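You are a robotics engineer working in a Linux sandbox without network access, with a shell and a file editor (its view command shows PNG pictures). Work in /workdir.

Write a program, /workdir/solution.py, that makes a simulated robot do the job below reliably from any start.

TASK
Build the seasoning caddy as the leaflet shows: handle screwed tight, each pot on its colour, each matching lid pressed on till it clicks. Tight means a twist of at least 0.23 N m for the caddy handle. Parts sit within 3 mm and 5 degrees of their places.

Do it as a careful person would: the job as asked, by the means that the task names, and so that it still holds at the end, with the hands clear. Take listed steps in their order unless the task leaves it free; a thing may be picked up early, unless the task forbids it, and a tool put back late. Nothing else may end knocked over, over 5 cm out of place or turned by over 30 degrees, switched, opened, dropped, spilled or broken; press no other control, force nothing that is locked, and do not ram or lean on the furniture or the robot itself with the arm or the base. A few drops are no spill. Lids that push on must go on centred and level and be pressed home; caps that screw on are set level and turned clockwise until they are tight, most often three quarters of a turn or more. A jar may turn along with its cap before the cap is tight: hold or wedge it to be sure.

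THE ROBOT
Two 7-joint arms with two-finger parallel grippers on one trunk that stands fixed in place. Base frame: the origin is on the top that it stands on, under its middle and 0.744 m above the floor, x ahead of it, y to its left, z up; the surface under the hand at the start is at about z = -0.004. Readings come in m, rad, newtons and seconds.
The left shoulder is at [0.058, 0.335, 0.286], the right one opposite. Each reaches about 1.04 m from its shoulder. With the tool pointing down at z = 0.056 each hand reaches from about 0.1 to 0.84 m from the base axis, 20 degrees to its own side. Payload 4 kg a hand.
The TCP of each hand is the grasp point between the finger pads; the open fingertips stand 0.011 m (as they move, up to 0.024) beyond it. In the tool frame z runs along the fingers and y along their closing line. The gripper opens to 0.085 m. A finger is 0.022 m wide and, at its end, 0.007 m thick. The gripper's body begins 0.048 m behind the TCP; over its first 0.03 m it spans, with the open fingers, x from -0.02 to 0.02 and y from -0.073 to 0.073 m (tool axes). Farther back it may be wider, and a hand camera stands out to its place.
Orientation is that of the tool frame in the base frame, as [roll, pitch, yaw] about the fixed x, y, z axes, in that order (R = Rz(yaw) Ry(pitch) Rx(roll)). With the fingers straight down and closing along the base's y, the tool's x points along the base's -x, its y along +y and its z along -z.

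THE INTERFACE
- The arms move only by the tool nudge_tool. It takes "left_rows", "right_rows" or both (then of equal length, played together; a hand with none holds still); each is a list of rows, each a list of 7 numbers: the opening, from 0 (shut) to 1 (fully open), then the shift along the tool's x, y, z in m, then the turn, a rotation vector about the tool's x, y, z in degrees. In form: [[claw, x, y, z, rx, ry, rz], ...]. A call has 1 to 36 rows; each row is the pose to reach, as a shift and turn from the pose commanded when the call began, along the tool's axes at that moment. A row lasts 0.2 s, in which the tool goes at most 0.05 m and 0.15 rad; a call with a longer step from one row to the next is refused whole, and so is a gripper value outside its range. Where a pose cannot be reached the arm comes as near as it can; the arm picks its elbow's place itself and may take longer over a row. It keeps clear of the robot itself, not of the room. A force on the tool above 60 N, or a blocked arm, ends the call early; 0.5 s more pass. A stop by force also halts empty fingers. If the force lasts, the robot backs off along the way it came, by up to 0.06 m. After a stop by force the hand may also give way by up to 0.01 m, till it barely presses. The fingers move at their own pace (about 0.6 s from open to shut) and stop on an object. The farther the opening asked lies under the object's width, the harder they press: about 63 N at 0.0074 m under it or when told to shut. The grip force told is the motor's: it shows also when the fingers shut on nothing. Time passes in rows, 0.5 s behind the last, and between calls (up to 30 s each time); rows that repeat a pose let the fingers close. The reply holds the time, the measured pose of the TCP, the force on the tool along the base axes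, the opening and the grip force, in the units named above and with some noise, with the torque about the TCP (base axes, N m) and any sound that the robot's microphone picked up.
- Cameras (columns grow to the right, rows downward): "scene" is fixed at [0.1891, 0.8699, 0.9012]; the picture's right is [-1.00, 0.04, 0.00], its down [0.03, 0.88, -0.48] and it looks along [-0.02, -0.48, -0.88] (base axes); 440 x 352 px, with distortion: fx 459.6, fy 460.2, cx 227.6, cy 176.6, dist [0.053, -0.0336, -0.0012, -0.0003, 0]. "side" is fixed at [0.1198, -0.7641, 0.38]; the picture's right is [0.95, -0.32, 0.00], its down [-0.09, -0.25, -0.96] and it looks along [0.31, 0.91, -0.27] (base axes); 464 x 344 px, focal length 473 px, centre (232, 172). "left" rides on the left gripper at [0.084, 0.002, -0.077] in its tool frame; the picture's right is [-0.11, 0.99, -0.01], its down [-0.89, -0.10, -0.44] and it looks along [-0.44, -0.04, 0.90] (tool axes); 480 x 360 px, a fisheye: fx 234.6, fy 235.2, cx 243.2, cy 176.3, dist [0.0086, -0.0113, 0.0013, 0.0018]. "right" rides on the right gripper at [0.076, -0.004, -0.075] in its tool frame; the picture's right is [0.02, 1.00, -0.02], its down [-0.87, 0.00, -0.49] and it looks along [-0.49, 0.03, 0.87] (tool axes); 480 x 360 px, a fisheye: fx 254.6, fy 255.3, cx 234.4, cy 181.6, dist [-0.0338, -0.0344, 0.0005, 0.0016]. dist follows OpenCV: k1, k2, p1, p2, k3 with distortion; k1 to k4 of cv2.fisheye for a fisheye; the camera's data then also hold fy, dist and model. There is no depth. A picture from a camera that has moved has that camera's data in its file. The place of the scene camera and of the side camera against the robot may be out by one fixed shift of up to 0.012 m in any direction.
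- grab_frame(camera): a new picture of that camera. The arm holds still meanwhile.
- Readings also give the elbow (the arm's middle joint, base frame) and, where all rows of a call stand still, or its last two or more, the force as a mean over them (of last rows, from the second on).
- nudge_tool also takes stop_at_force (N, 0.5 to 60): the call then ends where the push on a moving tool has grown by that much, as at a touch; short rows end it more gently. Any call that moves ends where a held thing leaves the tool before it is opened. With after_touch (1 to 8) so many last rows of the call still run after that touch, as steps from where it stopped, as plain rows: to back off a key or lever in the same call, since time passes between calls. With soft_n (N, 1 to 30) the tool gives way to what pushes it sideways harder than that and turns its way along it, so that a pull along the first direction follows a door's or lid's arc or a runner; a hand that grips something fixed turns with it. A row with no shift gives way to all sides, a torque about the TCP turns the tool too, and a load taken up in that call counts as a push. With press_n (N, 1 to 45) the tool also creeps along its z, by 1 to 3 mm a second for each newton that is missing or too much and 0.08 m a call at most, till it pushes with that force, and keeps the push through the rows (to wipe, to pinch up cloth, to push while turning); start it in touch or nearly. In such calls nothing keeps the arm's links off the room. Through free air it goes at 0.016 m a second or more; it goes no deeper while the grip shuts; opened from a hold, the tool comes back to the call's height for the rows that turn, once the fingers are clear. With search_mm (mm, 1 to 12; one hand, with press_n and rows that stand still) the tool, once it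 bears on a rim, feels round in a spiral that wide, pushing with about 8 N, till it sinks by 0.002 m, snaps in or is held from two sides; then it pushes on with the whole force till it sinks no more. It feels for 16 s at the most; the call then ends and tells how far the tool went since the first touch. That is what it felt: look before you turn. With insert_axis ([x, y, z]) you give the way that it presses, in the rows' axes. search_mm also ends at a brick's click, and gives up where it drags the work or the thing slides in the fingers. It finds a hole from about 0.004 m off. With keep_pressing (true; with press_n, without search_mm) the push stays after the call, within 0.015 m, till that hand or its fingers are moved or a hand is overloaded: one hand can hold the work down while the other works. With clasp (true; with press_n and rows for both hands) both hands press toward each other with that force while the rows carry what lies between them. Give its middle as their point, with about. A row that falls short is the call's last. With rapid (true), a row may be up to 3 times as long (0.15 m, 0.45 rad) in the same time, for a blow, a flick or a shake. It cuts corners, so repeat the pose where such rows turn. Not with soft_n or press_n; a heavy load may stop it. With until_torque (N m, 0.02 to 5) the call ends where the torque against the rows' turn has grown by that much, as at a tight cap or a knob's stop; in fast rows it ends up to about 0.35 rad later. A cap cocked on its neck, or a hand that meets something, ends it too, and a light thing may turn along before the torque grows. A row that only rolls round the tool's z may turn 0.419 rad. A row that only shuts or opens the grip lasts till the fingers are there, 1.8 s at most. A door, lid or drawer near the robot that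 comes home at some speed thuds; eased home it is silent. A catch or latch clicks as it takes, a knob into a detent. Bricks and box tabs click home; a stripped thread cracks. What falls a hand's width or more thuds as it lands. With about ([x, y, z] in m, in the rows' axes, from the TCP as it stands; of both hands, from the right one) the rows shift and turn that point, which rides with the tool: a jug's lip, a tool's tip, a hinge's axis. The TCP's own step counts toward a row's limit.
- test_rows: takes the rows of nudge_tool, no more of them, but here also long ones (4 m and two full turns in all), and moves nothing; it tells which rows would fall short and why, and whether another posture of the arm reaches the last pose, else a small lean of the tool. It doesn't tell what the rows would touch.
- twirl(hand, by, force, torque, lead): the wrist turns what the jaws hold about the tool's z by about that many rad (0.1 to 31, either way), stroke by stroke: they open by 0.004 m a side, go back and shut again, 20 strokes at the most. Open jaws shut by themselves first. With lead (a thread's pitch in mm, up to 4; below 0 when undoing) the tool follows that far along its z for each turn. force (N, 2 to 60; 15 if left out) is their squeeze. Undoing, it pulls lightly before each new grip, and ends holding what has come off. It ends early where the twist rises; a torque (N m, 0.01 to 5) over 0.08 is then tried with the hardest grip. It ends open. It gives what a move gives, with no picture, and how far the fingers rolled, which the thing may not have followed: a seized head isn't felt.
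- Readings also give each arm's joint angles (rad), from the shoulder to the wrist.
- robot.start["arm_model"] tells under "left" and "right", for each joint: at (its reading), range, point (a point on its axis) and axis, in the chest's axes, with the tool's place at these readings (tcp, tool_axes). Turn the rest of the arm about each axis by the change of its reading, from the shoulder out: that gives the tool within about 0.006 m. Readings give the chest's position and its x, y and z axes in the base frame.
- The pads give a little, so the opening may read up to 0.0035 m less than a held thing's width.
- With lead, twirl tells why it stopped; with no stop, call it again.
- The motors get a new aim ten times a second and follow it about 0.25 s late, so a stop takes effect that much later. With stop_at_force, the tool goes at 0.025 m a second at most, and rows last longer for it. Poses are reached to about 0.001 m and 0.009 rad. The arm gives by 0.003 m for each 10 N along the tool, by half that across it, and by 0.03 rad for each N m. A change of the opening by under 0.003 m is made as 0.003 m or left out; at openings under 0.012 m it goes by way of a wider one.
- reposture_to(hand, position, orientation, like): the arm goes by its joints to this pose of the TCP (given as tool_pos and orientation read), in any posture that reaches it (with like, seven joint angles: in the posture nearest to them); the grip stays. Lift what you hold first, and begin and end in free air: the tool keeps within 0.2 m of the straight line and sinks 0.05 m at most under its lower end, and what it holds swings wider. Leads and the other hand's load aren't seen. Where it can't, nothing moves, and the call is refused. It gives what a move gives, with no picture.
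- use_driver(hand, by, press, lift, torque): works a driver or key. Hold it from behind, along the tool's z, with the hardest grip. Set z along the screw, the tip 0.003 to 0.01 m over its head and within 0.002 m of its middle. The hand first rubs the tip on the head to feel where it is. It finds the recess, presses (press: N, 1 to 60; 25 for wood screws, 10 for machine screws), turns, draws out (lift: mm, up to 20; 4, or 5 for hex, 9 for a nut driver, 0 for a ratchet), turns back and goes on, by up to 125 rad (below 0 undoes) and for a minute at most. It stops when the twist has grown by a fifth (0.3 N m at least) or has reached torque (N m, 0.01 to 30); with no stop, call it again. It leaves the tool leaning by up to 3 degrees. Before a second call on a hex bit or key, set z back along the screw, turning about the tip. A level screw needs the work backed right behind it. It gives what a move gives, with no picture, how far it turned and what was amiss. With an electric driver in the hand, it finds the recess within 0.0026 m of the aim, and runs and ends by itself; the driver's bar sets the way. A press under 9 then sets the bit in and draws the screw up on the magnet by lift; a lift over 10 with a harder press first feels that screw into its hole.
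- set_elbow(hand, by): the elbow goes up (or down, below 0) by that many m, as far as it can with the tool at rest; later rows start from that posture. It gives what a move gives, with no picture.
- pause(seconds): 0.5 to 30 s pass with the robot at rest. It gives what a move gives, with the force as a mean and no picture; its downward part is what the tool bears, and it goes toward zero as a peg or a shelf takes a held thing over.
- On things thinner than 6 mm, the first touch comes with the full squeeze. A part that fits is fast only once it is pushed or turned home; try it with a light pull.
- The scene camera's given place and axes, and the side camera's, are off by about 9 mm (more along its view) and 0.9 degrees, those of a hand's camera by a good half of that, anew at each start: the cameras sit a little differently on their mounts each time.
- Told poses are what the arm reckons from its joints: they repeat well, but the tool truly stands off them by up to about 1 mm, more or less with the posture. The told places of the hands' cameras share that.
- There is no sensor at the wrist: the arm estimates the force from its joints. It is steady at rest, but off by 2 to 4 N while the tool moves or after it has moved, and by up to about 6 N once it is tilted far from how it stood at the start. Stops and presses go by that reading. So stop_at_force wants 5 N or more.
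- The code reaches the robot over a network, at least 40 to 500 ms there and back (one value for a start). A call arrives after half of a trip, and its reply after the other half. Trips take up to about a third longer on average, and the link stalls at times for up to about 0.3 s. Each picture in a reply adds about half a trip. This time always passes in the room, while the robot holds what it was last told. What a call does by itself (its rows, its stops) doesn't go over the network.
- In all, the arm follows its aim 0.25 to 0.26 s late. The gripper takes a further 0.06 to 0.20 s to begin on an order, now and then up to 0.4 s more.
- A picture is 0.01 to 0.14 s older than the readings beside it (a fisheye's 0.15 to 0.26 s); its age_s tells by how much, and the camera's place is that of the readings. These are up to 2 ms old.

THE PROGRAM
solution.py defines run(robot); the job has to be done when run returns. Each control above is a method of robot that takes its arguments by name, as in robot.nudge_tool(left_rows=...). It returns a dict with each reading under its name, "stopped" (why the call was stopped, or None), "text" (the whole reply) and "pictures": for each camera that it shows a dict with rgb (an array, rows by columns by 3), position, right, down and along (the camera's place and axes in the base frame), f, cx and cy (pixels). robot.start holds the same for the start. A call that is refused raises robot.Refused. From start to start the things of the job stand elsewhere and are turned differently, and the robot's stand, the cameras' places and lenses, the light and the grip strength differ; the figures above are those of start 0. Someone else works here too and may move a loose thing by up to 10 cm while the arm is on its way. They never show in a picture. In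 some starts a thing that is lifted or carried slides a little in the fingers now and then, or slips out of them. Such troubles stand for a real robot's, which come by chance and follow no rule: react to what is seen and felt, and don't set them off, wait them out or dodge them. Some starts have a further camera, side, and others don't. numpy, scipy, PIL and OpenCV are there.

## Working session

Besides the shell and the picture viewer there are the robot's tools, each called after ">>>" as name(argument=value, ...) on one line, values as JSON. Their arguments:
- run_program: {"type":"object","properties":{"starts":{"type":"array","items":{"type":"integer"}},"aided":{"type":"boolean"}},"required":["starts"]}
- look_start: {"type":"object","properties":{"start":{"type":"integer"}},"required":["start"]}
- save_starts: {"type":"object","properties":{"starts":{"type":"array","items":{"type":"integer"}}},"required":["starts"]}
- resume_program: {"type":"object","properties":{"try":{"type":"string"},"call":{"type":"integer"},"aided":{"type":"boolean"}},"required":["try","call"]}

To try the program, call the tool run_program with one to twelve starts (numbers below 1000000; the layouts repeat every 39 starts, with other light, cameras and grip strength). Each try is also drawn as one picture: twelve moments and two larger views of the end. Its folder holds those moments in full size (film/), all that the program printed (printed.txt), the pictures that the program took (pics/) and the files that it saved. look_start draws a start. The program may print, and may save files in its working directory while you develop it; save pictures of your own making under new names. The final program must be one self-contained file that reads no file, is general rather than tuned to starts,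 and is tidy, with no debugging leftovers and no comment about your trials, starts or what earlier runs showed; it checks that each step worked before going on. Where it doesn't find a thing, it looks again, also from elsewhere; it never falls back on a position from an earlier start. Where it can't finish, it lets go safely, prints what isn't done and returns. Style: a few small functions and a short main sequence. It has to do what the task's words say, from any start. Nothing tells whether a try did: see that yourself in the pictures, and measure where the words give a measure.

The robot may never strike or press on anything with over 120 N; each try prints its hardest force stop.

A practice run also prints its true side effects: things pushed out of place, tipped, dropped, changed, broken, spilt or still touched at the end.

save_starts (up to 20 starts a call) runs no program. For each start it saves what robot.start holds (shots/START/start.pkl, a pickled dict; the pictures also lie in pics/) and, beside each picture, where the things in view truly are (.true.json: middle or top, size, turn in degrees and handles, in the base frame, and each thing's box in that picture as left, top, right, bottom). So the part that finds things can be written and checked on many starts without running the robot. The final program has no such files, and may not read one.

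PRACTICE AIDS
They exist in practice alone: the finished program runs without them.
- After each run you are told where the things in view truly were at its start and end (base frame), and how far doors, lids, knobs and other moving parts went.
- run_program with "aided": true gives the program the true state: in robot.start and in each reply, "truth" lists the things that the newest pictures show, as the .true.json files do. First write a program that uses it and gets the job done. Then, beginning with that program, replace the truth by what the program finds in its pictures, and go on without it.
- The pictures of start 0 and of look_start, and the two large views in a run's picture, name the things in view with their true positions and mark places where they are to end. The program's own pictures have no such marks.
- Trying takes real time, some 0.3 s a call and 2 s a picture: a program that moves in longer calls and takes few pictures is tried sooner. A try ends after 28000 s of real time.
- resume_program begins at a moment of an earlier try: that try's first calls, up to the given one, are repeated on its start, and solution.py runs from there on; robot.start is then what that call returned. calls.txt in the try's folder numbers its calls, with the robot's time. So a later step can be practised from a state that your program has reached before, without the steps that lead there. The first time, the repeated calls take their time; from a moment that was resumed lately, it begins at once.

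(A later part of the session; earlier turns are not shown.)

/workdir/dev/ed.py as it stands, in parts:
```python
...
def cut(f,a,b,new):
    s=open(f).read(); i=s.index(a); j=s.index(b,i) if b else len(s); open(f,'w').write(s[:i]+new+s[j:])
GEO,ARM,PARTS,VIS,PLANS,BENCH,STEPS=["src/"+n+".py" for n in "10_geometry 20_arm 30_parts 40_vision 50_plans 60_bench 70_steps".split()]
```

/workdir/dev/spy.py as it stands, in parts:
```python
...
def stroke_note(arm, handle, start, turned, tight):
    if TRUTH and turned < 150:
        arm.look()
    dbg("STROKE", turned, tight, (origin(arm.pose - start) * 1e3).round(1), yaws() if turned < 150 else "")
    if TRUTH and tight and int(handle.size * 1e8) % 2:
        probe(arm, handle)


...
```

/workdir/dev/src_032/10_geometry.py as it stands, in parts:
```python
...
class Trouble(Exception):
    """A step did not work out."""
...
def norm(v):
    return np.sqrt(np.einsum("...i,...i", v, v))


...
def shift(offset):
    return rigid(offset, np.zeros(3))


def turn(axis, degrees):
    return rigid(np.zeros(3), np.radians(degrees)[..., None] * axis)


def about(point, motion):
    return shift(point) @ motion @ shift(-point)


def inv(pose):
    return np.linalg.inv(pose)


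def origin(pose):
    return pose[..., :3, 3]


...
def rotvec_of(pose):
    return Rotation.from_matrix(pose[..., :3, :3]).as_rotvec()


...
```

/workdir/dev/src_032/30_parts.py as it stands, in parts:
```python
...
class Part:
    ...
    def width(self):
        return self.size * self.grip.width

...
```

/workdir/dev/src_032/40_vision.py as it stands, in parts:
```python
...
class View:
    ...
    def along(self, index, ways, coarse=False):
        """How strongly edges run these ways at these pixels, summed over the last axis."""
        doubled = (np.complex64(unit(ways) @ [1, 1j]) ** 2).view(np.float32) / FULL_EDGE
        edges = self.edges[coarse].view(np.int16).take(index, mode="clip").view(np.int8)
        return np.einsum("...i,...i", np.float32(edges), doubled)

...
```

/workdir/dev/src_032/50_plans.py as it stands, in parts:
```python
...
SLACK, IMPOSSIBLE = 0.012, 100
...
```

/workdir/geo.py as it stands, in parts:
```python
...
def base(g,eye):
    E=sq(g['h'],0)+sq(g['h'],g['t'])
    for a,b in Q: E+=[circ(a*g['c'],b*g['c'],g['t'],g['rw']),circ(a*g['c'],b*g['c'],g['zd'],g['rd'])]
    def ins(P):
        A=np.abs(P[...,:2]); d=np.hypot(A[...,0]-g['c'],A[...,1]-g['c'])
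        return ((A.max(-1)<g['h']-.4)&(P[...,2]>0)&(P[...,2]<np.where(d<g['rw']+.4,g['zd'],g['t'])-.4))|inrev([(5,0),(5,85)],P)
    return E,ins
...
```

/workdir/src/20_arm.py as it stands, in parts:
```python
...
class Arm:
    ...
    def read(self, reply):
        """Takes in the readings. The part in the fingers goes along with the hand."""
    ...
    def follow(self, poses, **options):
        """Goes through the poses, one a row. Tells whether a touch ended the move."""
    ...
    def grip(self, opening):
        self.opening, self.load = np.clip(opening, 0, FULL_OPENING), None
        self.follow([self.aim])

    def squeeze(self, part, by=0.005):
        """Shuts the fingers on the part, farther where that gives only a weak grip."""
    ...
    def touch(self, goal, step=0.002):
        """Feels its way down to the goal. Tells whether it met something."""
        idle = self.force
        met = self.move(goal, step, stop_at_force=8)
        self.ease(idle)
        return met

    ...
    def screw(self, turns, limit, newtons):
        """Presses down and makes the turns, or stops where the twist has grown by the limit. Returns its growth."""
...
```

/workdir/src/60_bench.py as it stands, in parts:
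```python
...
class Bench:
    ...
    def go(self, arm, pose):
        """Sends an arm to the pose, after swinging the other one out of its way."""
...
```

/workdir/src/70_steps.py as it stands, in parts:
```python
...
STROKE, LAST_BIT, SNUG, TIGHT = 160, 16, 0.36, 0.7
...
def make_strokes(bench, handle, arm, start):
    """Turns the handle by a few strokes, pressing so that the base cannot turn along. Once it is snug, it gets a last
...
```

```bash
cd /workdir && cat src/70_steps.py && diff -r src dev/src_032
```

```text
# ---------------------------------------------------------------- putting a part on

def study(bench, part):
    """Looks at the part from close by, until the hand that is to take it sees it where it was seen before."""
    plan, views = best_plan(bench, part), []
    for attempt in range(4):
        arm = plan.arm
        views = bench.inspect(arm, part.middle(), yaw_of(part.pose @ plan.grasp), views[-4:])
        there, plan = bench.refind(part, views), best_plan(bench, part)
        dbg("PLAN", part.name, plan.arm.name, round(plan.cost, 1), angle(axis_of(part.pose @ plan.grasp), -Z).round(), angle(axis_of(plan.goal), -Z).round(), plan.grip.height, plan.final)  # DEV
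        if there and (plan.arm is arm or attempt > 1) and plan.cost < IMPOSSIBLE:
            return plan
    raise Missing("no hand can get at it" if there else "it is not where it was")


def pick(bench, part, plan):
    """Takes the part, after a last look from just above it."""
    arm, closing = plan.arm, (part.pose @ plan.grasp)[:3, 1]
    back = shift(0.06 * unit(Z - closing[2] * closing))
    arm.opening = min(part.width() + SLACK, FULL_OPENING)
    bench.go(arm, back @ part.pose @ plan.grasp)
    views, part.views = part.views + [arm.look()], []
    fit_loose(part, views, bench.parts)
    note(part, "approach", support([part], views[-1:], bench.parts))  # DEV
    if support([part], views[-1:], bench.parts)[0] < 0.35:
        raise Trouble("it has been moved")
    grasp = part.pose @ plan.grasp
    arm.move(back @ grasp)
    if arm.touch(grasp, 0.004) and norm(origin(arm.pose - grasp)) > 0.002:
        arm.grip(part.width() + SLACK / 3)
        arm.touch(grasp)
    if norm(origin(arm.pose - grasp)) > 0.007:
        raise Trouble("something is in the fingers' way")
    part.pose = arm.pose @ shift(origin(inv(arm.pose) @ grasp) * (X + Z)) @ inv(plan.grasp)
    arm.squeeze(part)
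    part.carried, part.clicked = True, False
    arm.move(shift(0.04 * Z) @ arm.aim, 0.008)


def measure_in_hand(part, view):
    """Finds how the part sits between the pads. It counts as slid or swung only where that fits clearly better."""
    tool, before = view.arm.pose, part.pose
    doubt = (0.001, 0.0003, 0.001), (0.008, 0.015, 0.05 if part.shape.slab else 0.008)
    x, z, swung = grid(*[np.arange(-14, 15) * MM] * 2, np.radians(np.arange(-30, 31, 3)))
    pivot, slides = placed(part.frame(), part.grip.height * Z)[0], rotated(tool, np.c_[x, 0 * x, z])
    found = []
    for axis in (None, tool[:3, 1], tool[:3, 2] / 2):
        part.pose = before
        if axis is not None:
            moves = about(pivot, rigid(slides, np.outer(swung, axis)))
            snap([part], [view], (), moves, 1.8 * np.hypot(x, z) ** 0.5 + 0.3 * abs(swung) ** 0.5)
        fit([part], [view], (), (3, 2, 2), doubt, tool)
        margin = 0 if axis is None else 0.08 + 12 * norm(origin(part.pose - before))
        found.append((support([part], [view], ())[0] - margin, part.pose))
    _, part.pose = max(found, key=lambda pair: pair[0])
    note(part, "in hand", support([part], [view], ()), "foot moved", (rotated(inv(tool), origin(part.pose - before)) * 1e3).round(1), np.degrees(rotated(inv(tool), rotvec_of(part.pose @ inv(before)))).round(1))  # DEV
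    if support([part], [view], ())[0] < 0.2:
        raise Trouble("it sits badly in the fingers")


def tool_for(arm, target):
    """The nearest tool pose that brings the held part to the target."""
    pose = arm.load.pose
    motion = swing(axis_of(pose), axis_of(target))
    if arm.load.shape.slab:
        motion = turn(Z, wrap(heading(target[:3, 0]) - heading((motion @ pose)[:3, 0]), 90)) @ motion
    return shift(origin(target)) @ motion @ shift(-origin(pose)) @ arm.pose


def bring(bench, part, plan):
    """Holds the part just over its goal, looking on the way down. Returns the part's goal."""
    arm, goal = plan.arm, plan.goal @ inv(plan.grasp)
    hover = shift((part.size * part.shape.entry * plan.final + 0.015) * Z)
    bench.go(arm, arm.overhead(plan.goal))
    for _ in range(4):
        view, before = arm.look(), arm.aim
        measure_in_hand(part, view)
        if plan.final:
            bench.track_caddy([view])
            goal = bench.seat(part)
        tool = tool_for(arm, hover @ goal)
        if norm(origin(tool - before)[:2]) > 0.01:
            bench.go(arm, arm.overhead(tool))
        arm.descend(tool)
        if norm(origin(tool - before)) < 0.004:
            break
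    return goal


def sink(arm, part, goal):
    """Feels its way down, and again from a little aside while the part catches high up. Returns the way left."""
    def down():
        arm.touch(shift((origin(goal - part.pose)[2] - 0.006) * Z) @ arm.aim)
        dbg("LOWER", (origin(part.pose - goal) * 1e3).round(1))  # DEV
        return origin(part.pose - goal)[2]

    plumb, height = arm.aim, down()
    for aside in [*0.0012 * compass([0, 180, 60, 240, 120, 300]), 0 * X]:
        if height > 0.009:
            arm.move(shift(origin(plumb - arm.aim) * (X + Y) + aside + 0.003 * Z) @ arm.aim, 0.002)
            height = down()
    return height


def lower(arm, part, goal):
    """Lowers the part to its seat, feeling for the opening where it bears on a rim."""
    home = {HANDLE: 0.009, LID: 0.007, POT: 0.003}.get(part.shape, 0.008)
    for search in (4, 6, 8, 0):
        height = sink(arm, part, goal)
        on_rim = height > part.size * part.shape.entry - 0.005
        if height < home or part.shape is LID and part.clicked:
            return
        if search:
            arm.press(12, **{"search_mm": search} if on_rim or search == 6 else {})
    if on_rim or height > 0.02:
        raise Trouble("it does not go on")


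def press_lid(arm, lid):
    """Presses ever harder until the lid has clicked."""
    for newtons, options in ((20, {}), (42, {}), (42, {"search_mm": 3}), (45, {})):
        arm.press(newtons, **options)
        if lid.clicked:
            break


def set_down(arm, level):
    """Lowers the held part until it rests, near this level."""
    arm.touch(shift((level - 0.02 - lowest(arm.load, arm.load.pose)) * Z) @ arm.aim, 0.003)


def let_go(arm):
    if arm.width > arm.opening + 0.001:
        arm.grip(arm.width + SLACK)
    with contextlib.suppress(Blocked):
        arm.move(shift(0.03 * Z) @ arm.aim, 0.01)
    arm.rise()


def put_aside(bench, arm, part):
    """Sets a held part down on a free spot of the board, upright if it can."""
    rests = resting_poses(bench, part, np.array([np.eye(4), shift(-origin(part.pose)) @ part.pose]))
    tools = [about(origin(rest), turn(Z, SPINS)) @ rest @ inv(part.pose) @ arm.pose for rest in rests]
    costs = [strain(bench, part, rest, some)[bench.arms.index(arm)] + min(angle(axis_of(rest), Z), 8)
             for rest, some in zip(rests, tools)]
    for tool in np.vstack(tools)[np.argsort(costs, None)[:20:4]]:
        with contextlib.suppress(Blocked):
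            bench.go(arm, shift(0.05 * Z) @ tool)
            return set_down(arm, origin(bench.base.pose)[2])


def transfer(bench, part, plan):
    """Picks the part up and puts it on the caddy, or on the board for a better grasp."""
    arm = plan.arm
    try:
        with bench.trying(arm, part.pose @ plan.grasp):
            pick(bench, part, plan)
        with bench.trying(arm, plan.goal):
            goal = bring(bench, part, plan)
            if not plan.final:
                return set_down(arm, origin(bench.base.pose)[2])
            lower(arm, part, goal)
            if part.shape is LID:
                press_lid(arm, part)
    except Trouble:
        if arm.load:
            put_aside(bench, arm, part)
        raise
    finally:
        let_go(arm)


def check_seat(bench, part, views, proud):
    """Makes sure that the part sits in its place on the caddy, at most so much too high."""
    seat = bench.seat(part)
    if norm(origin(part.pose - seat)[:2]) > 0.01:
        raise Trouble("it is beside its place")
    part.pose = seat
    heights = np.arange(0, part.size * part.shape.entry + 0.004, MM)
    snap([part], views, bench.parts, shift(np.outer(heights, Z)), np.minimum(0.15, 20 * heights))
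    fit([part], views, bench.parts, doubt=(0.002, (0.03, 0.03, 0.1)))
    find_top(part, views, bench.parts)
    offset, shown = origin(part.pose - seat), support([part], views, bench.parts)[0]
    note(part, "SEAT", support([part], views, bench.parts), (offset * 1e3).round(1))  # DEV
    if shown < 0.2 or norm(offset[:2]) > 0.006 or offset[2] > proud or part.tilt() > 4.5:
        raise Trouble("it is not in its place")


def install(bench, part):
    """Puts the part on the caddy, if need be by way of the board. A lid that has clicked on is left there."""
    for _ in range(3):
        plan = study(bench, part)
        if part.shape is LID and part.clicked and norm(origin(part.pose - bench.seat(part))) < 0.015:
            return bench.caddy.append(part)
        if plan.final and part.shape in (PLATE, HANDLE):
            bench.inspect_caddy(plan.arm, plan.goal)
        transfer(bench, part, plan)
        if plan.final:
            proud = {HANDLE: 0.01, LID: 0.004}.get(part.shape, 0.003)
            check_seat(bench, part, bench.inspect_caddy(plan.arm, plan.goal), proud)
            if part.shape is LID and not part.clicked:
                raise Trouble("it did not click")
            return bench.caddy.append(part)
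    raise Trouble("there is no good grasp on it")


def recheck(bench, pot):
    """Looks whether a jolt has since tipped the pot onto the rim of its well. If so, it is put in again."""
    if pot in bench.caddy:
        views = bench.inspect(bench.arm_near(pot.middle()), pot.middle(), heading(origin(bench.base.pose - pot.pose)))
        bench.track_caddy(views)
        bench.caddy.remove(pot)
        check_seat(bench, pot, views, 0.003)
        if pot.tilt() < 2.8:
            return bench.caddy.append(pot)
    install(bench, pot)


# ---------------------------------------------------------------- screwing the handle down

STROKE, LAST_BIT, SNUG, TIGHT = 160, 16, 0.36, 0.7


def push_plate(bench):
    """Turns the plate square with the base by pushing on one edge with the sides of both open fingers."""
    edge = shift([-bench.plate.size * PLATE.slab[0], 0, 0.002]) @ turn(Y, -8) @ DOWN @ shift([0.01, 0, -0.003])
    tools, off = bench.seat(bench.plate) @ turn(Z, [0, 90, 180, 270]) @ edge, shift(0.025 * X)
    room = clearance(tools @ off, gripper_boxes(FULL_OPENING), obstacles(bench, bench.plate)).clip(None, 0.015)
    merit = np.array([room + (arm.reaches(tools) & arm.reaches(tools @ off))
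                      - 0.01 * abs(norm(arm.wrist(tools)) - 0.45) for arm in bench.arms])
    arm, tool = bench.arms[merit.argmax() // 4], tools[merit.argmax() % 4]
    arm.opening = FULL_OPENING
    bench.go(arm, shift(0.05 * Z) @ tool @ off)
    if not arm.touch(tool @ off, 0.004):
        arm.move(tool, 0.002)
        arm.move(tool @ off, 0.008)
    arm.rise()


def square_plate(bench, arm, tool):
    """Makes sure that the plate lies square with the base, looking with this arm."""
    for degrees in (1.5, 1.5, 2.5, 4):
        if abs(bench.plate_twist(bench.inspect_caddy(arm, tool))) < degrees:
            return
        dbg("SQUARING")  # DEV
        push_plate(bench)
    raise Trouble("the plate under it stays askew")


def plan_strokes(bench, handle):
    """The arm, and the tool pose in the base's frame from which it can best turn the handle by a stroke."""
    holds, extra = grasps(handle)
    pose = shift(0.002 * Z) @ bench.seat(handle)
    costs = (strain(bench, handle, pose, pose @ holds) + 5 * extra).reshape(len(bench.arms), len(SPINS), -1)
    costs = sum(np.roll(costs, step, 1) for step in range(len(SPINS) // 2 + 1)).reshape(len(bench.arms), -1)
    hand, start = np.unravel_index(costs.argmin(), costs.shape)
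    if costs.min() > 3 * IMPOSSIBLE:
        raise Trouble("no hand can turn it")
    return bench.arms[hand], inv(bench.base.pose) @ pose @ holds[start]


def make_strokes(bench, handle, arm, start):
    """Turns the handle by a few strokes, pressing so that the base cannot turn along. Once it is snug, it gets a last
    slow bit. Tells whether the twist held through that."""
    turns = about(origin(bench.base.pose), turn(Z, -np.arange(181)))
    arm.opening = handle.width() + 2 * SLACK
    bench.go(arm, shift(0.04 * Z) @ start)
    if arm.touch(start, 0.004):
        raise Trouble("something is in the fingers' way")
    for _ in range(5):
        arm.squeeze(handle, 0.012)
        tight = arm.screw(turns[5:STROKE + 1:5], SNUG) >= SNUG and arm.screw(turns[1:LAST_BIT + 1], TIGHT) > SNUG
        turned = int(np.degrees(norm(rotvec_of(inv(start) @ arm.pose))))
        arm.grip(handle.width() + SLACK)
        stroke_note(arm, handle, start, turned, tight)  # DEV
        if tight:
            return True
        arm.follow(turns[:turned + 1:5][::-1] @ start)
    return False


def tighten(bench, handle):
    """Screws the handle down. Between the strokes it looks that the plate's holes are still over the wells."""
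    for _ in range(6):
        arm, grasp = plan_strokes(bench, handle)
        handle.pose = shift((origin(handle.pose) - origin(bench.base.pose)) * Z) @ bench.base.pose
        square_plate(bench, arm, bench.base.pose @ grasp)
        try:
            with bench.trying(arm, bench.base.pose @ grasp):
                if make_strokes(bench, handle, arm, bench.base.pose @ grasp):
                    break
        finally:
            let_go(arm)
    else:
        print("The handle's twist could not be felt: it may not be tight.")
    views = bench.inspect_caddy(arm, bench.base.pose @ grasp)
    handle.pose = bench.seat(handle)
    check_seat(bench, handle, views, 0.002)


# ---------------------------------------------------------------- the job

def persist(step, bench, part):
    """Tries the step until it works, looking around again when something is missing or it keeps failing."""
    lost, spreads = False, itertools.cycle((1, 1.4))
    for attempt in range(9):
        try:
            if lost:
                bench.look_around(part, next(spreads))
            return step(bench, part)
        except Trouble as trouble:
            print(f"The {part.name}: {trouble}.")
            lost = isinstance(trouble, Missing) or attempt % 3 == 2
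    raise Trouble(f"the {part.name} keeps failing")


def run(robot):
    bench = Bench(robot)
    order = ((install, SPACER), (install, PLATE), (install, HANDLE), (tighten, HANDLE),
             (install, POT), (recheck, POT), (install, LID))
    steps = [(step, part) for step, shape in order for part in bench.parts if part.shape is shape]
    try:
        bench.find_all()
        while steps:
            persist(steps[0][0], bench, steps[0][1])
            steps.pop(0)
        print("The caddy is built.")
    except Trouble as trouble:
        left = ", ".join(f"{step.__name__} the {part.name}" for step, part in steps)
        print(f"Stopped, as {trouble}. Not done: {left}.")
diff -r src/20_arm.py dev/src_032/20_arm.py
194,196c194,196
<     def screw(self, turns, limit, newtons):
<         """Presses down and makes the turns, or stops where the twist has grown by the limit. Returns its growth."""
<         idle, pressing = self.force, self.pressing(newtons)
---
>     def screw(self, turns, limit):
>         """Presses down and makes the turns, or stops where the twist reaches the limit. Returns the last twist."""
>         idle, pressing = self.force, self.pressing(min(max(0.5 * self.pinch, 16), 30))
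198,199c198
<         slack = self.twist
<         growth = limit if self.follow(turns @ self.aim, **pressing, until_torque=limit) else self.twist - slack
---
>         twist = limit if self.follow(turns @ self.aim, **pressing, until_torque=limit) else self.twist
201c200
<         return growth
---
>         return twist
diff -r src/70_steps.py dev/src_032/70_steps.py
93,94c93,95
<     """Feels its way down, and again from a little aside while the part catches high up. Returns the way left."""
<     def down():
---
>     """Feels its way down, and again a little aside while the part catches on the rod. Returns the way that is left."""
>     plumb = arm.aim
>     for aside in 0.0012 * compass([0, 180, 60, 240, 120, 300, 0]):
95a97
>         height = origin(part.pose - goal)[2]
97,103c99,101
<         return origin(part.pose - goal)[2]
< 
<     plumb, height = arm.aim, down()
<     for aside in [*0.0012 * compass([0, 180, 60, 240, 120, 300]), 0 * X]:
<         if height > 0.009:
<             arm.move(shift(origin(plumb - arm.aim) * (X + Y) + aside + 0.003 * Z) @ arm.aim, 0.002)
<             height = down()
---
>         if part.shape not in (SPACER, PLATE) or not 0.008 < height < part.size * part.shape.entry - 0.005:
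>             break
>         arm.move(shift(origin(plumb - arm.aim) * (X + Y) + aside + 0.003 * Z) @ arm.aim, 0.002)
```

```bash
cd /workdir && sed -n 1,215p src/20_arm.py; cat dev/spy.py; cat t31.py
```

```text
# ---------------------------------------------------------------- the arms

FULL_OPENING = 0.085
CLEAR_HEIGHT, TRAVEL_HEIGHT = 0.195, 0.26
ROOM = np.array([0.37, 0.64, 1])  # the free space ahead of the caddy, to its left and above it


def yaw_of(tool):
    return heading((swing(axis_of(tool), -Z) @ tool @ DOWN)[..., :3, 0])


def lifted(pose):
    return shift((TRAVEL_HEIGHT - origin(pose)).clip(0) * Z) @ pose


class Arm:
    def __init__(self, robot, name):
        self.robot, self.name = robot, name
        self.side = 1 if name == "left" else -1
        model = robot.start["arm_model"][name]
        joints = np.array(model["point"] + [model["tcp"]]) + robot.start["chest position"]
        self.shoulder = np.r_[joints[0, :2], joints[1, 2]]
        self.upper, self.fore, self.hand = norm(np.diff(joints[1::2], axis=0))
        self.limits = np.array(model["range"]).T
        self.pose = self.load = self.site = None
        self.read(robot.start)
        self.aim, self.opening = self.pose, min(self.width, FULL_OPENING)
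        self.mount = inv(self.pose) @ camera_pose(robot.start["pictures"][name])
        self.mount_error = np.eye(4)
        self.palette = dict(zip(COLOURS + ("wood",), TINTS))

    def read(self, reply):
        """Takes in the readings. The part in the fingers goes along with the hand."""
        value, before = lambda key: np.array(reply[f"{self.name}_{key}"]), self.pose
        self.pose = rigid(value("tool_pos"), Rotation.from_euler("xyz", value("orientation")).as_rotvec())
        self.force, self.twist = value("contact_force"), value("ft_torque")[2]
        self.width, self.pinch = float(value("gripper_width")), float(value("grasp_force"))
        if reply.get("stopped") or "out of reach" in reply["text"]:
            self.aim = self.pose
        if self.load:
            self.load.pose = self.pose @ inv(before) @ self.load.pose
            self.load.clicked |= bool(re.search("heard.*(snap|click)", reply["text"]))
            if self.width < self.opening + 0.001 or "left the tool" in reply["text"]:
                self.load = None
                raise Trouble("it slipped out of the fingers")
        return reply

    def wrist(self, pose):
        return origin(pose) - self.hand * axis_of(pose) - self.shoulder

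    def overhead(self, pose):
        """The pose lifted to the travel height, made more upright, and drawn off the wall and the arm's column."""
        out, lift = (origin(pose) - self.shoulder) * (X + Y), origin(lifted(pose) - pose)
        upright = about(origin(pose), swing(axis_of(pose), axis_of(pose) - 5 * lift))
        back = (self.site + ROOM - 0.12 - origin(pose)).clip(None, 0) * X
        return shift(lift + back + unit(out) * (0.2 - norm(out)[..., None]).clip(0)) @ upright @ pose

    def posture(self, poses):
        """Joint angles with the elbow up, for a stack of tool poses."""
        wrist = self.wrist(poses)
        cosine = (norm(wrist) ** 2 - self.upper ** 2 - self.fore ** 2) / (2 * self.upper * self.fore)
        elbow = np.arccos(np.clip(cosine, -1, 1))
        pitch = np.radians(angle(Z, wrist)) - np.arctan2(np.sin(elbow), self.upper / self.fore + np.cos(elbow))
        rest = inv(turn(Z, heading(wrist)) @ turn(Y, np.degrees(pitch + elbow))) @ poses @ turn(Z, 180)
        roll = wrap(heading(axis_of(rest)), 180)
        rest = turn(Z, -roll) @ rest
        bend, twist = np.arctan2(rest[..., 0, 2], rest[..., 2, 2]), np.arctan2(rest[..., 1, 0], rest[..., 1, 1])
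        return np.stack([-self.side * np.radians(heading(wrist)), pitch, 0 * pitch, elbow,
                         self.side * np.radians(roll), bend, self.side * twist], -1)

    def reaches(self, poses):
        """Which poses, also when lifted, keep the wrist bent down, the joints off their stops and the hand clear."""
        poses = np.array([poses, lifted(poses), self.overhead(poses)])
        angles = self.posture(poses)
        low, high = self.limits + [[.1, .1, .1, .4, .1, .1, .25], [-.1, -.1, -.1, -.02, -.1, -.1, -.25]]
        low[4:6], high[4] = (-1.4, 0.2), 1.4
        hand = placed(poses, np.outer([-0.05, -0.15, -self.hand], Z))[..., :2]
        clear = norm(hand - self.shoulder[:2]) > [.09, .12, .19]
        clear &= norm(hand - self.shoulder[:2] * [1, -1]) > [.15, .18, .21]
        indoors = placed(poses, HAND_CORNERS).max(2) < self.site + ROOM
        return np.dstack([angles > low, angles < high, clear, indoors]).all((0, 2))

    def call(self, control, **arguments):
        try:
            return self.read(getattr(self.robot, control)(**arguments))
        except self.robot.Refused as refusal:
            self.aim = self.pose
            raise Blocked(f"the {self.name} arm cannot go there") from refusal

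    def follow(self, poses, **options):
        """Goes through the poses, one a row. Tells whether a touch ended the move."""
        for first in range(0, len(poses), 33):
            chunk = np.array(poses[first:first + 33])
            steps, self.aim = inv(self.aim) @ chunk, chunk[-1]
            rows = np.c_[np.full(len(steps), self.opening / FULL_OPENING), origin(steps), np.degrees(rotvec_of(steps))]
            reply = self.call("nudge_tool", **{self.name + "_rows": rows.round(6).tolist()}, **options)
            if "out of reach" in reply["text"] or reply["stopped"] and not options:
                raise Blocked(f"the {self.name} arm stopped short")
            if reply["stopped"]:
                return True
        return False

    def move(self, goal, step=0.04, **options):
        """Goes straight to the goal."""
        way = inv(self.aim) @ goal
        if np.allclose(way, np.eye(4), atol=1e-4):
            return False
        rows = int(max(norm(origin(way)) / step, norm(rotvec_of(way)) / 0.09)) + 1
        part = np.arange(1, rows + 1)[:, None] / rows
        return self.follow(self.aim @ rigid(part * origin(way), part * rotvec_of(way)), **options)

    def route(self, goal, rows):
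        """Poses on the way to the goal that stay off the arm's own column and the end stop of its wrist."""
        ends = np.array([self.aim, goal])
        part = np.arange(rows + 1) / rows
        blend = lambda pair: pair[0] + np.multiply.outer(part, pair[1] - pair[0])
        reach = origin(ends) - self.shoulder
        radius = np.maximum(norm(blend(reach)[:, :2]), min(0.3, *norm(reach[:, :2])))
        leans = swing(-Z, blend(axis_of(turn(Z, -heading(reach)) @ ends))) @ DOWN
        bearings = shift(self.shoulder) @ turn(Z, blend(heading(reach)))
        poses = bearings @ shift(np.outer(radius, X) + blend(reach) * Z) @ leans
        return poses @ turn(Z, self.side * np.degrees(blend(self.posture(ends)) - self.posture(poses))[:, 6])

    def legs(self, goal, metres, radians):
        """The route, in steps that are no longer than this."""
        route = self.route(goal, 50)
        steps = inv(route[:-1]) @ route[1:]
        count = 50 * max(norm(origin(steps) / metres).max(), norm(rotvec_of(steps) / radians).max())
        return self.route(goal, int(count) + 1)[1:]

    def rise(self):
        """Goes up to the travel height; where that is barred, with a step toward the open middle of the table."""
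        for aside in (0, 0.04, 0.08):
            if origin(self.aim)[2] < TRAVEL_HEIGHT - 0.005:
                start = shift(aside * unit((0.35 * X + self.shoulder / 3 - origin(self.aim)) * (X + Y))) @ self.aim
                with contextlib.suppress(Blocked):
                    if origin(start)[2] < CLEAR_HEIGHT:
                        self.move(lifted(start))
                    self.move(self.overhead(start))

    def descend(self, goal):
        """Goes down to the goal. With a load, or in among the parts: plumb and slowly, giving up at a touch."""
        if origin(goal)[2] > CLEAR_HEIGHT and not self.load:
            return self.move(goal)
        self.move(shift(origin(self.aim - goal) * Z) @ goal)
        if self.move(goal, stop_at_force=20):
            raise Blocked(f"something is in the {self.name} hand's way")

    def travel(self, goal):
        """Goes up, across with the elbow up, and down to the goal."""
        self.rise()
        for via in self.legs(self.overhead(goal), 0.3, (0.7, 0.7, 2.5)):
            try:
                self.aim = via
                self.call("reposture_to", hand=self.name, position=origin(via).tolist(),
                          orientation=Rotation.from_matrix(via[:3, :3]).as_euler("xyz").tolist(),
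                          like=self.posture(via).tolist())
            except Blocked:
                self.follow(self.legs(via, 0.044, 0.09))
        if origin(goal)[2] < TRAVEL_HEIGHT:
            self.descend(goal)

    def grip(self, opening):
        self.opening, self.load = np.clip(opening, 0, FULL_OPENING), None
        self.follow([self.aim])

    def squeeze(self, part, by=0.005):
        """Shuts the fingers on the part, farther where that gives only a weak grip."""
        self.grip(part.width() - by)
        if abs(self.width - part.width() + 0.001) > 0.003:
            raise Trouble("the fingers missed it")
        if self.pinch < 30:
            self.grip(self.opening - 0.005)
        self.load = part

    def touch(self, goal, step=0.002):
        """Feels its way down to the goal. Tells whether it met something."""
        idle = self.force
        met = self.move(goal, step, stop_at_force=8)
        self.ease(idle)
        return met

    def pressing(self, newtons):
        return {"press_n": newtons, "insert_axis": rotated(inv(self.aim), -Z).round(4).tolist()}

    def press(self, newtons, **options):
        idle = self.force
        self.follow([self.aim] * 10, **self.pressing(newtons), **options)
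        self.ease(idle)
        self.aim = self.pose

    def screw(self, turns, limit, newtons):
        """Presses down and makes the turns, or stops where the twist has grown by the limit. Returns its growth."""
        idle, pressing = self.force, self.pressing(newtons)
        self.follow([self.aim] * 6, **pressing)
        slack = self.twist
        growth = limit if self.follow(turns @ self.aim, **pressing, until_torque=limit) else self.twist - slack
        self.ease(idle)
        return growth

    def ease(self, idle):
        """Backs off upward until the force is about the idle one again."""
        for _ in range(3):
            if self.force[2] - idle[2] > 4:
                self.move(shift(0.0004 * (self.force - idle) * Z) @ self.aim, 0.005)
        self.aim = shift(origin(self.pose - self.aim) * Z) @ self.aim

    def look(self):
        self.follow([self.aim])
        return View(self, self.robot.grab_frame(camera=self.name)["pictures"][self.name])


def camera_pose(picture):
import functools


# ================================================================ development only
import pickle as _pickle, time as _time
LOG, TRUTH, _print = [], {}, print
_DBG, _PKL = open("dbg.txt", "w", 1), open("log.pkl", "wb")


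def dbg(*a):
    _DBG.write(" ".join(str(x) for x in a) + "\n")


def print(*a):
    dbg(*a); _print(*a)


np.set_printoptions(precision=4, suppress=True, linewidth=200)


def true_name(part):
    return {"base": "caddy base", "spacer": "wooden spacer", "plate": "four hole plate", "handle": "caddy handle"}.get(
        part.name, part.name.replace(" pot", " seasoning pot").replace(" lid", " pot lid"))


def note(part, what, *a):
    t = TRUTH.get(true_name(part))
    err = f"ERR{((part.middle() - t['centre']) * 1e3).round(1)} tt{t['tilt']}" + (f" dyaw{wrap(heading(part.pose[:3, 0]) - t['yaw'], 90):.1f}" if part.shape.slab else "") if t else ""
    dbg(f"* {what} {part.name} pic{len(LOG) - 1} {part.middle().round(4)} tilt{part.tilt():.1f}", err, *[f"{np.ravel(x)[0]:.2g}" if np.size(x) == 1 and not isinstance(x, str) else x for x in a])
    if LOG and BENCH:
        _pickle.dump((what, part.name, snapshot(BENCH[0])), _PKL)


def snapshot(b):
    return dict(poses={p.name: p.pose for p in b.parts}, size=b.base.size, wells=b.wells, caddy=[p.name for p in b.caddy],
                mount={a.name: a.mount_error for a in b.arms}, palette={a.name: a.palette for a in b.arms})


BENCH, _init = [], Bench.__init__


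def _bench_init(self, robot):
    _init(self, robot); BENCH[:] = [self]


Bench.__init__ = _bench_init


class Spy:
    def __init__(s, robot):
        s.r, s.start, s.Refused, s.n, s.last = robot, robot.start, robot.Refused, 0, robot.start
        s.note(robot.start)

    def note(s, r):
        for t in r.get("truth") or []:
            TRUTH[t["name"]] = t

    def __getattr__(s, name):
        def call(**k):
            s.n += 1
            try:
                r = getattr(s.r, name)(**k)
            except s.Refused as e:
                dbg(f"   #{s.n} {name} REFUSED {e}")
                raise
            s.note(r)
            h = k.get("hand") or k.get("camera") or ("left" if "left_rows" in k else "right")
            if name == "grab_frame":
                q = r if h + "_tool_pos" in r else s.last
                LOG.append(0)
                _pickle.dump(dict(tag=str(s.n), hand=h, pic=r["pictures"][h], truth=r.get("truth"), p=q.get(h + "_tool_pos"),
                                o=q.get(h + "_orientation"), w=q.get(h + "_gripper_width")), _PKL)
                dbg(f"   #{s.n} pic {len(LOG) - 1} {h}")
            elif h + "_tool_pos" in r:
                s.last = r
                extra = [l[:150] for l in r["text"].split("\n") if not l.startswith(("left_", "right_", "chest", "time_s", "left joints", "right joints"))]
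                opts = {a: b for a, b in k.items() if not a.endswith("rows") and a not in ("hand", "position", "orientation", "like")}
                dbg(f"   #{s.n} {name[:5]} {h[0]} {len(k.get(h + '_rows', []))} t{r['time_s']:.0f} p{r[h + '_tool_pos']} q{np.round(r[h + '_joint angles'], 2).tolist()}"
                      f" F{r[h + '_contact_force']} T{r[h + '_ft_torque']} w{r[h + '_gripper_width']} g{r[h + '_grasp_force']}", opts or "", extra or "")
            return r
        return call


_run = run


def run(robot):
    t0, c0 = _time.time(), _time.process_time()
    try:
        _run(Spy(robot))
    finally:
        import resource
        print("real", round(_time.time() - t0), "cpu", round(_time.process_time() - c0), "MB", resource.getrusage(0).ru_maxrss // 1000)
        _PKL.close()


def yaws():
    return [(TRUTH[n]["centre"][:2] if n == "caddy base" else TRUTH[n]["centre"][2], TRUTH[n]["yaw"]) for n in ("caddy base", "four hole plate", "caddy handle") if n in TRUTH]


def stroke_note(arm, handle, start, turned, tight):
    if TRUTH and turned < 150:
        arm.look()
    dbg("STROKE", turned, tight, (origin(arm.pose - start) * 1e3).round(1), yaws() if turned < 150 else "")
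    if TRUTH and tight and int(handle.size * 1e8) % 2:
        probe(arm, handle)


def probe(arm, handle):
    centre, out = origin(BENCH[0].base.pose), []
    def step(**k):
        r = arm.call("nudge_tool", **{arm.name + "_rows": [[arm.opening / FULL_OPENING, 0, 0, 0, 0, 0, a] for a in (1, 2, 3, 3, 3)]}, **k)
        out.append(r[arm.name + "_ft_torque"][2])
    if angle(axis_of(arm.pose), -Z) > 3:
        return
    arm.squeeze(handle, 0.012)
    y0 = TRUTH["caddy base"]["yaw"]
    for i in range(3):
        step(press_n=30, keep_pressing=True)
        arm.robot.grab_frame(camera=arm.name)
        out.append((round(wrap(TRUTH["caddy base"]["yaw"] - y0)), round(wrap(TRUTH["caddy handle"]["yaw"] - TRUTH["caddy base"]["yaw"]))))
        if abs(out[-1][0]) > 7:
            break
    arm.aim = arm.pose
    arm.grip(handle.width() + SLACK)
    out.append("free")
    for i in range(3):
        step()
    dbg("PROBE", *out)
    arm.aim = arm.pose
import glob,re
for f in sorted(glob.glob('runs/0[23]*/dbg.txt')):
    L=open(f).read().split('\n'); out=[]; g=None
    T=lambda l: float(re.search(r' T\[.*?, .*?, (.*?)\]',l)[1])
    for i,l in enumerate(L):
        if "'until_torque': 0.36" in l:
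            m=re.search(r'stopped in row (\d+)',l); g=re.search(r' g([\d.]+)',l)[1]
            out.append(f"{round(100*T(L[i-1]))}>"+(f"s{m[1]}" if m else f"{round(100*T(l))}"))
        elif "'until_torque': 0.7" in l:
            m=re.search(r'stopped in row (\d+)',l)
            out[-1]+=f"({round(100*T(L[i-1]))}>"+(f"S{m[1]}" if m else f"{round(100*T(l))}")+")"
    if out and ('171' in f or int(f[5:8])>=22): print(f[6:].split('/')[0].replace('_start',':'),'g'+g[:2],len(out),' '.join(out[-4:] if '171' not in f else out))
```

```bash
cd /workdir && python3 t31.py | tail -50; grep -n "STROKE" runs/033_start171/dbg.txt | head -40
```

```text
22:100 g63 8 -2>13 6>7 9>4 2>s30(5>51)
22:101 g90 11 0>3 -4>-4 -4>2 -1>s23(-6>40)
22:102 g63 10 -5>3 -2>-3 -3>18 5>s3(-2>S12)
22:103 g37 11 5>5 2>5 -1>13 4>s28(8>S12)
22:104 g43 11 -6>s25(-2>27) 5>s3(-2>17) 12>s3(5>36) 19>s3(-5>56)
22:105 g92 9 -24>-19 -41>-27 -31>-27 -2>s12(-3>S10)
22:106 g34 10 1>7 8>-4 0>10 0>s28(15>58)
22:93 g41 11 10>-4 3>9 -4>9 7>s13(5>62)
22:98 g66 9 6>-13 -4>-1 -13>-12 -16>s12(10>75)
22:99 g63 9 22>22 20>19 25>26 20>s25(23>79)
23:107 g43 11 -10>-5 -12>-16 -22>-28 0>s12(-5>S14)
23:108 g87 8 15>19 28>20 12>13 11>s20(12>S11)
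23:109 g78 12 9>-4 -11>s5(-4>10) 9>14 11>s28(-6>S15)
23:110 g64 9 12>14 10>6 2>22 22>s4(4>S6)
23:111 g61 12 -19>-6 3>5 4>20 7>s9(-15>S16)
23:112 g73 10 18>-3 9>21 7>6 0>s7(-1>S13)
23:113 g41 11 -2>12 -11>0 -19>-7 -8>s20(-6>S10)
23:114 g34 10 -11>-6 0>-17 -19>-8 -20>s5(-15>44)
23:115 g92 9 7>17 22>10 28>3 11>s27(11>S12)
23:116 g62 9 -5>0 -16>-3 2>-2 -5>s31(-4>S5)
23:98 g66 9 3>1 1>-1 -20>-7 2>s13(13>51)
24:111 g61 11 3>21 0>-3 -3>14 15>s26(-6>S3)
24:113 g41 11 8>-2 -8>13 -12>-5 1>s21(-6>S12)
24:125 g88 10 -1>0 -6>-3 -10>-9 -8>s19(-13>S14)
24:138 g42 9 3>-4 4>-15 0>14 10>s27(-6>S10)
24:141 g64 9 35>21 8>18 5>14 24>38(27>78)
24:143 g93 8 3>-6 3>-2 -3>-5 -5>s25(-5>53)
24:148 g78 11 -4>11 14>4 -3>18 3>s20(-7>47)
24:150 g32 16 -17>s2(-19>35) -12>s2(-17>32) -16>s2(-9>21) -5>s2(-9>S16)
24:151 g50 10 16>-17 0>6 -1>6 6>s9(7>S7)
26:159 g63 9 13>14 1>-1 3>5 18>s7(7>S11)
31:109 g78 12 -16>-11 -25>s17(3>-12) -1>-10 -19>s19(1>40)
31:138 g42 9 23>3 5>5 0>13 -2>s24(11>67)
31:150 g32 11 13>1 -2>7 9>1 5>s25(-21>S7)
31:151 g49 10 5>-3 2>7 -17>9 -13>s9(-4>S10)
31:159 g63 9 14>4 -5>16 3>4 2>s6(7>70)
31:92 g42 10 -4>0 -4>-3 -5>4 -8>s6(-3>S15)
33:171 g37 30 3>-10 -23>-8 -14>-13 -20>-16 -8>-7 -12>-14 -11>-7 -22>-9 -11>-13 -18>-29 -14>s13(-11>22) -20>s3(-3>16) -19>s3(-9>17) -18>s8(-19>22) -19>s2(-15>20) -12>s3(-16>5) -26>s3(-30>15) -30>s3(-21>15) -16>s3(-11>19) -14>s3(-9>14) -7>s3(-13>16) -20>s3(-2>5) -29>s3(-27>9) -26>s3(-14>25) -18>s3(-3>24) -14>s4(-18>10) -26>s3(-21>-2) -23>s4(-1>22) -14>s4(-15>11) -36>s3(-18>1)
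438:STROKE 159 False [-0.   0.3 -1.7] 
446:STROKE 159 False [-0.   0.6 -4.2] 
454:STROKE 159 False [-0.   0.2 -3.8] 
462:STROKE 159 False [-0.  -0.5 -2.1] 
470:STROKE 159 False [ 0.3  0.3 -4.8] 
496:STROKE 160 False [ 0.3  0.5 -1.9] 
504:STROKE 159 False [ 0.4  0.2 -6.8] 
512:STROKE 159 False [-0.   0.5 -7.5] 
520:STROKE 159 False [ 0.2  0.2 -7.5] 
528:STROKE 159 False [ 0.4 -0.  -6.4] 
558:STROKE 74 False [-0.  -0.8 -3.3] [([0.298, -0.165], -98.0), (0.054, 172.0), (0.099, -139.0)]
570:STROKE 18 False [ 1.4 -0.  -8.7] [([0.297, -0.164], -96.0), (0.054, 174.0), (0.099, -138.0)]
582:STROKE 18 False [ 1.  -0.1 -8.8] [([0.296, -0.164], -93.0), (0.054, 176.0), (0.099, -136.0)]
594:STROKE 46 False [ -0.   -2.4 -14.3] [([0.296, -0.163], -92.0), (0.054, 177.0), (0.099, -136.0)]
606:STROKE 17 False [ 0.4  0.1 -7.1] [([0.294, -0.163], -90.0), (0.054, 179.0), (0.099, -135.0)]
640:STROKE 22 False [ 0.7 -0.1 -3.4] [([0.293, -0.163], -89.0), (0.054, 180.0), (0.099, -135.0)]
652:STROKE 23 False [ 1.2 -1.  -9.4] [([0.293, -0.163], -89.0), (0.054, 180.0), (0.099, -135.0)]
664:STROKE 26 False [ 3.9 -4.  -9.3] [([0.293, -0.165], -91.0), (0.054, 178.0), (0.099, -137.0)]
676:STROKE 24 False [  1.6  -1.  -10.3] [([0.294, -0.164], -90.0), (0.054, 179.0), (0.099, -137.0)]
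688:STROKE 25 False [  1.9  -1.6 -10.4] [([0.294, -0.164], -90.0), (0.054, 179.0), (0.099, -137.0)]
721:STROKE 24 False [ 1.6  0.1 -6.1] [([0.292, -0.167], -89.0), (0.054, 179.0), (0.099, -137.0)]
733:STROKE 24 False [  2.   -0.3 -10.7] [([0.29, -0.166], -88.0), (0.054, -179.0), (0.099, -136.0)]
745:STROKE 23 False [ 1.5 -1.6 -8.5] [([0.29, -0.166], -88.0), (0.054, -179.0), (0.099, -136.0)]
757:STROKE 25 False [  0.3  -1.5 -10.4] [([0.289, -0.166], -87.0), (0.054, -178.0), (0.099, -136.0)]
769:STROKE 25 False [  1.2  -1.1 -10. ] [([0.288, -0.164], -86.0), (0.054, -177.0), (0.099, -135.0)]
802:STROKE 30 False [ 2.8 -1.1 -7.3] [([0.286, -0.168], -85.0), (0.054, -177.0), (0.099, -135.0)]
814:STROKE 27 False [  2.3  -1.7 -10.6] [([0.285, -0.168], -85.0), (0.054, -176.0), (0.099, -135.0)]
826:STROKE 30 False [  3.1  -1.9 -10.7] [([0.286, -0.167], -84.0), (0.054, -175.0), (0.099, -135.0)]
838:STROKE 31 False [ 4.5 -2.5 -9.9] [([0.286, -0.167], -83.0), (0.054, -174.0), (0.099, -134.0)]
850:STROKE 25 False [ 1.6 -0.7 -9.5] [([0.285, -0.168], -82.0), (0.054, -174.0), (0.099, -134.0)]
```

```bash
cd /workdir && python3 - <<'E'
exec(open('dev/ed.py').read())
cut(STEPS,'def make_strokes','def tighten','''def make_strokes(bench, handle, arm, start):
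    """Turns the handle by a few strokes, pressing so that the base cannot turn along. Once it is snug, it gets a last
    slow bit; the second time with less of a press, which leaves slippery pads more hold for the twist.
    Tells whether it is tight: the twist held through that bit, or it has stopped four strokes in a row."""
    turns, strokes, snug = about(origin(bench.base.pose), turn(Z, -np.arange(181))), 0, 0
    arm.opening = handle.width() + 2 * SLACK
    bench.go(arm, shift(0.04 * Z) @ start)
    if arm.touch(start, 0.004):
        raise Trouble("something is in the fingers' way")
    while strokes < 5 or snug:
        arm.squeeze(handle, 0.012)
        newtons, strokes = min(max(0.5 * arm.pinch, 16), 30), strokes + 1
        snug = snug + 1 if arm.screw(turns[5:STROKE + 1:5], SNUG, newtons) >= SNUG else 0
        held = 0 < snug < 4 and arm.screw(turns[1:LAST_BIT + 1], TIGHT, newtons / 2 if snug == 2 else newtons) > SNUG
        turned = int(np.degrees(norm(rotvec_of(inv(start) @ arm.pose))))
        arm.grip(handle.width() + SLACK)
        stroke_note(arm, handle, start, turned, held or snug == 4)  # DEV
        if held or snug == 4:
            return True
        arm.follow(turns[:turned + 1:5][::-1] @ start)
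    return False


''')
E
sed -n 262,292p src/70_steps.py; grep -n "def track_caddy" -A28 src/60_bench.py; grep -n "def inspect_caddy" -A22 src/60_bench.py; ./build.sh; python3 -c "import solution"
```

```text
def make_strokes(bench, handle, arm, start):
    """Turns the handle by a few strokes, pressing so that the base cannot turn along. Once it is snug, it gets a last
    slow bit; the second time with less of a press, which leaves slippery pads more hold for the twist.
    Tells whether it is tight: the twist held through that bit, or it has stopped four strokes in a row."""
    turns, strokes, snug = about(origin(bench.base.pose), turn(Z, -np.arange(181))), 0, 0
    arm.opening = handle.width() + 2 * SLACK
    bench.go(arm, shift(0.04 * Z) @ start)
    if arm.touch(start, 0.004):
        raise Trouble("something is in the fingers' way")
    while strokes < 5 or snug:
        arm.squeeze(handle, 0.012)
        newtons, strokes = min(max(0.5 * arm.pinch, 16), 30), strokes + 1
        snug = snug + 1 if arm.screw(turns[5:STROKE + 1:5], SNUG, newtons) >= SNUG else 0
        held = 0 < snug < 4 and arm.screw(turns[1:LAST_BIT + 1], TIGHT, newtons / 2 if snug == 2 else newtons) > SNUG
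        turned = int(np.degrees(norm(rotvec_of(inv(start) @ arm.pose))))
        arm.grip(handle.width() + SLACK)
        stroke_note(arm, handle, start, turned, held or snug == 4)  # DEV
        if held or snug == 4:
            return True
        arm.follow(turns[:turned + 1:5][::-1] @ start)
    return False


def tighten(bench, handle):
    """Screws the handle down. Between the strokes it looks that the plate's holes are still over the wells."""
    for _ in range(6):
        arm, grasp = plan_strokes(bench, handle)
        handle.pose = shift((origin(handle.pose) - origin(bench.base.pose)) * Z) @ bench.base.pose
        square_plate(bench, arm, bench.base.pose @ grasp)
190:    def track_caddy(self, views):
191-        """Measures where the caddy stands. It may have been moved or, while it holds no pots, its plate turned."""
192-        found = []
193-
194-        def fits():
195-            fit(self.caddy, views, self.parts, doubt=((0.003, 0.003, 0.0002), LEVEL))
196-            found.append((support(self.caddy, views, self.parts)[0], [part.pose for part in self.caddy]))
197-            note(self.base, "caddy" + " SOUGHT" * (len(found) > 1), found[-1][0])  # DEV
198-            return found[-1][0]
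199-
200-        if fits() < 0.7 and self.caddy[-1].shape in (PLATE, HANDLE) and len(views) > 1:
201-            self.plate_twist(views)
202-            fits()
203-        if max(score for score, _ in found) < 0.5:
204-            x, y, yaw = grid(*[np.arange(-36, 37) * 0.003] * 2, np.radians(np.arange(-30, 31, 3)))
205-            moves = about(origin(self.base.pose), rigid(np.c_[x, y, 0 * x], np.outer(yaw, Z)))
206-            snap(self.caddy, views, self.parts, moves, np.minimum(0.1, 10 * np.hypot(x, y) + 0.3 * abs(yaw)))
207-            fits()
208-        score, poses = max(found, key=lambda pair: pair[0])
209-        for part, pose in zip(self.caddy, poses):
210-            part.pose = pose
211-        if score < 0.3:
212-            raise Missing("the caddy is not where it was")
213-
214-    def inspect_caddy(self, arm, tool):
215-        views = self.inspect(arm, origin(self.base.pose), yaw_of(tool))
216-        self.track_caddy(views)
217-        return views
214:    def inspect_caddy(self, arm, tool):
215-        views = self.inspect(arm, origin(self.base.pose), yaw_of(tool))
216-        self.track_caddy(views)
217-        return views
1624 solution.py
```

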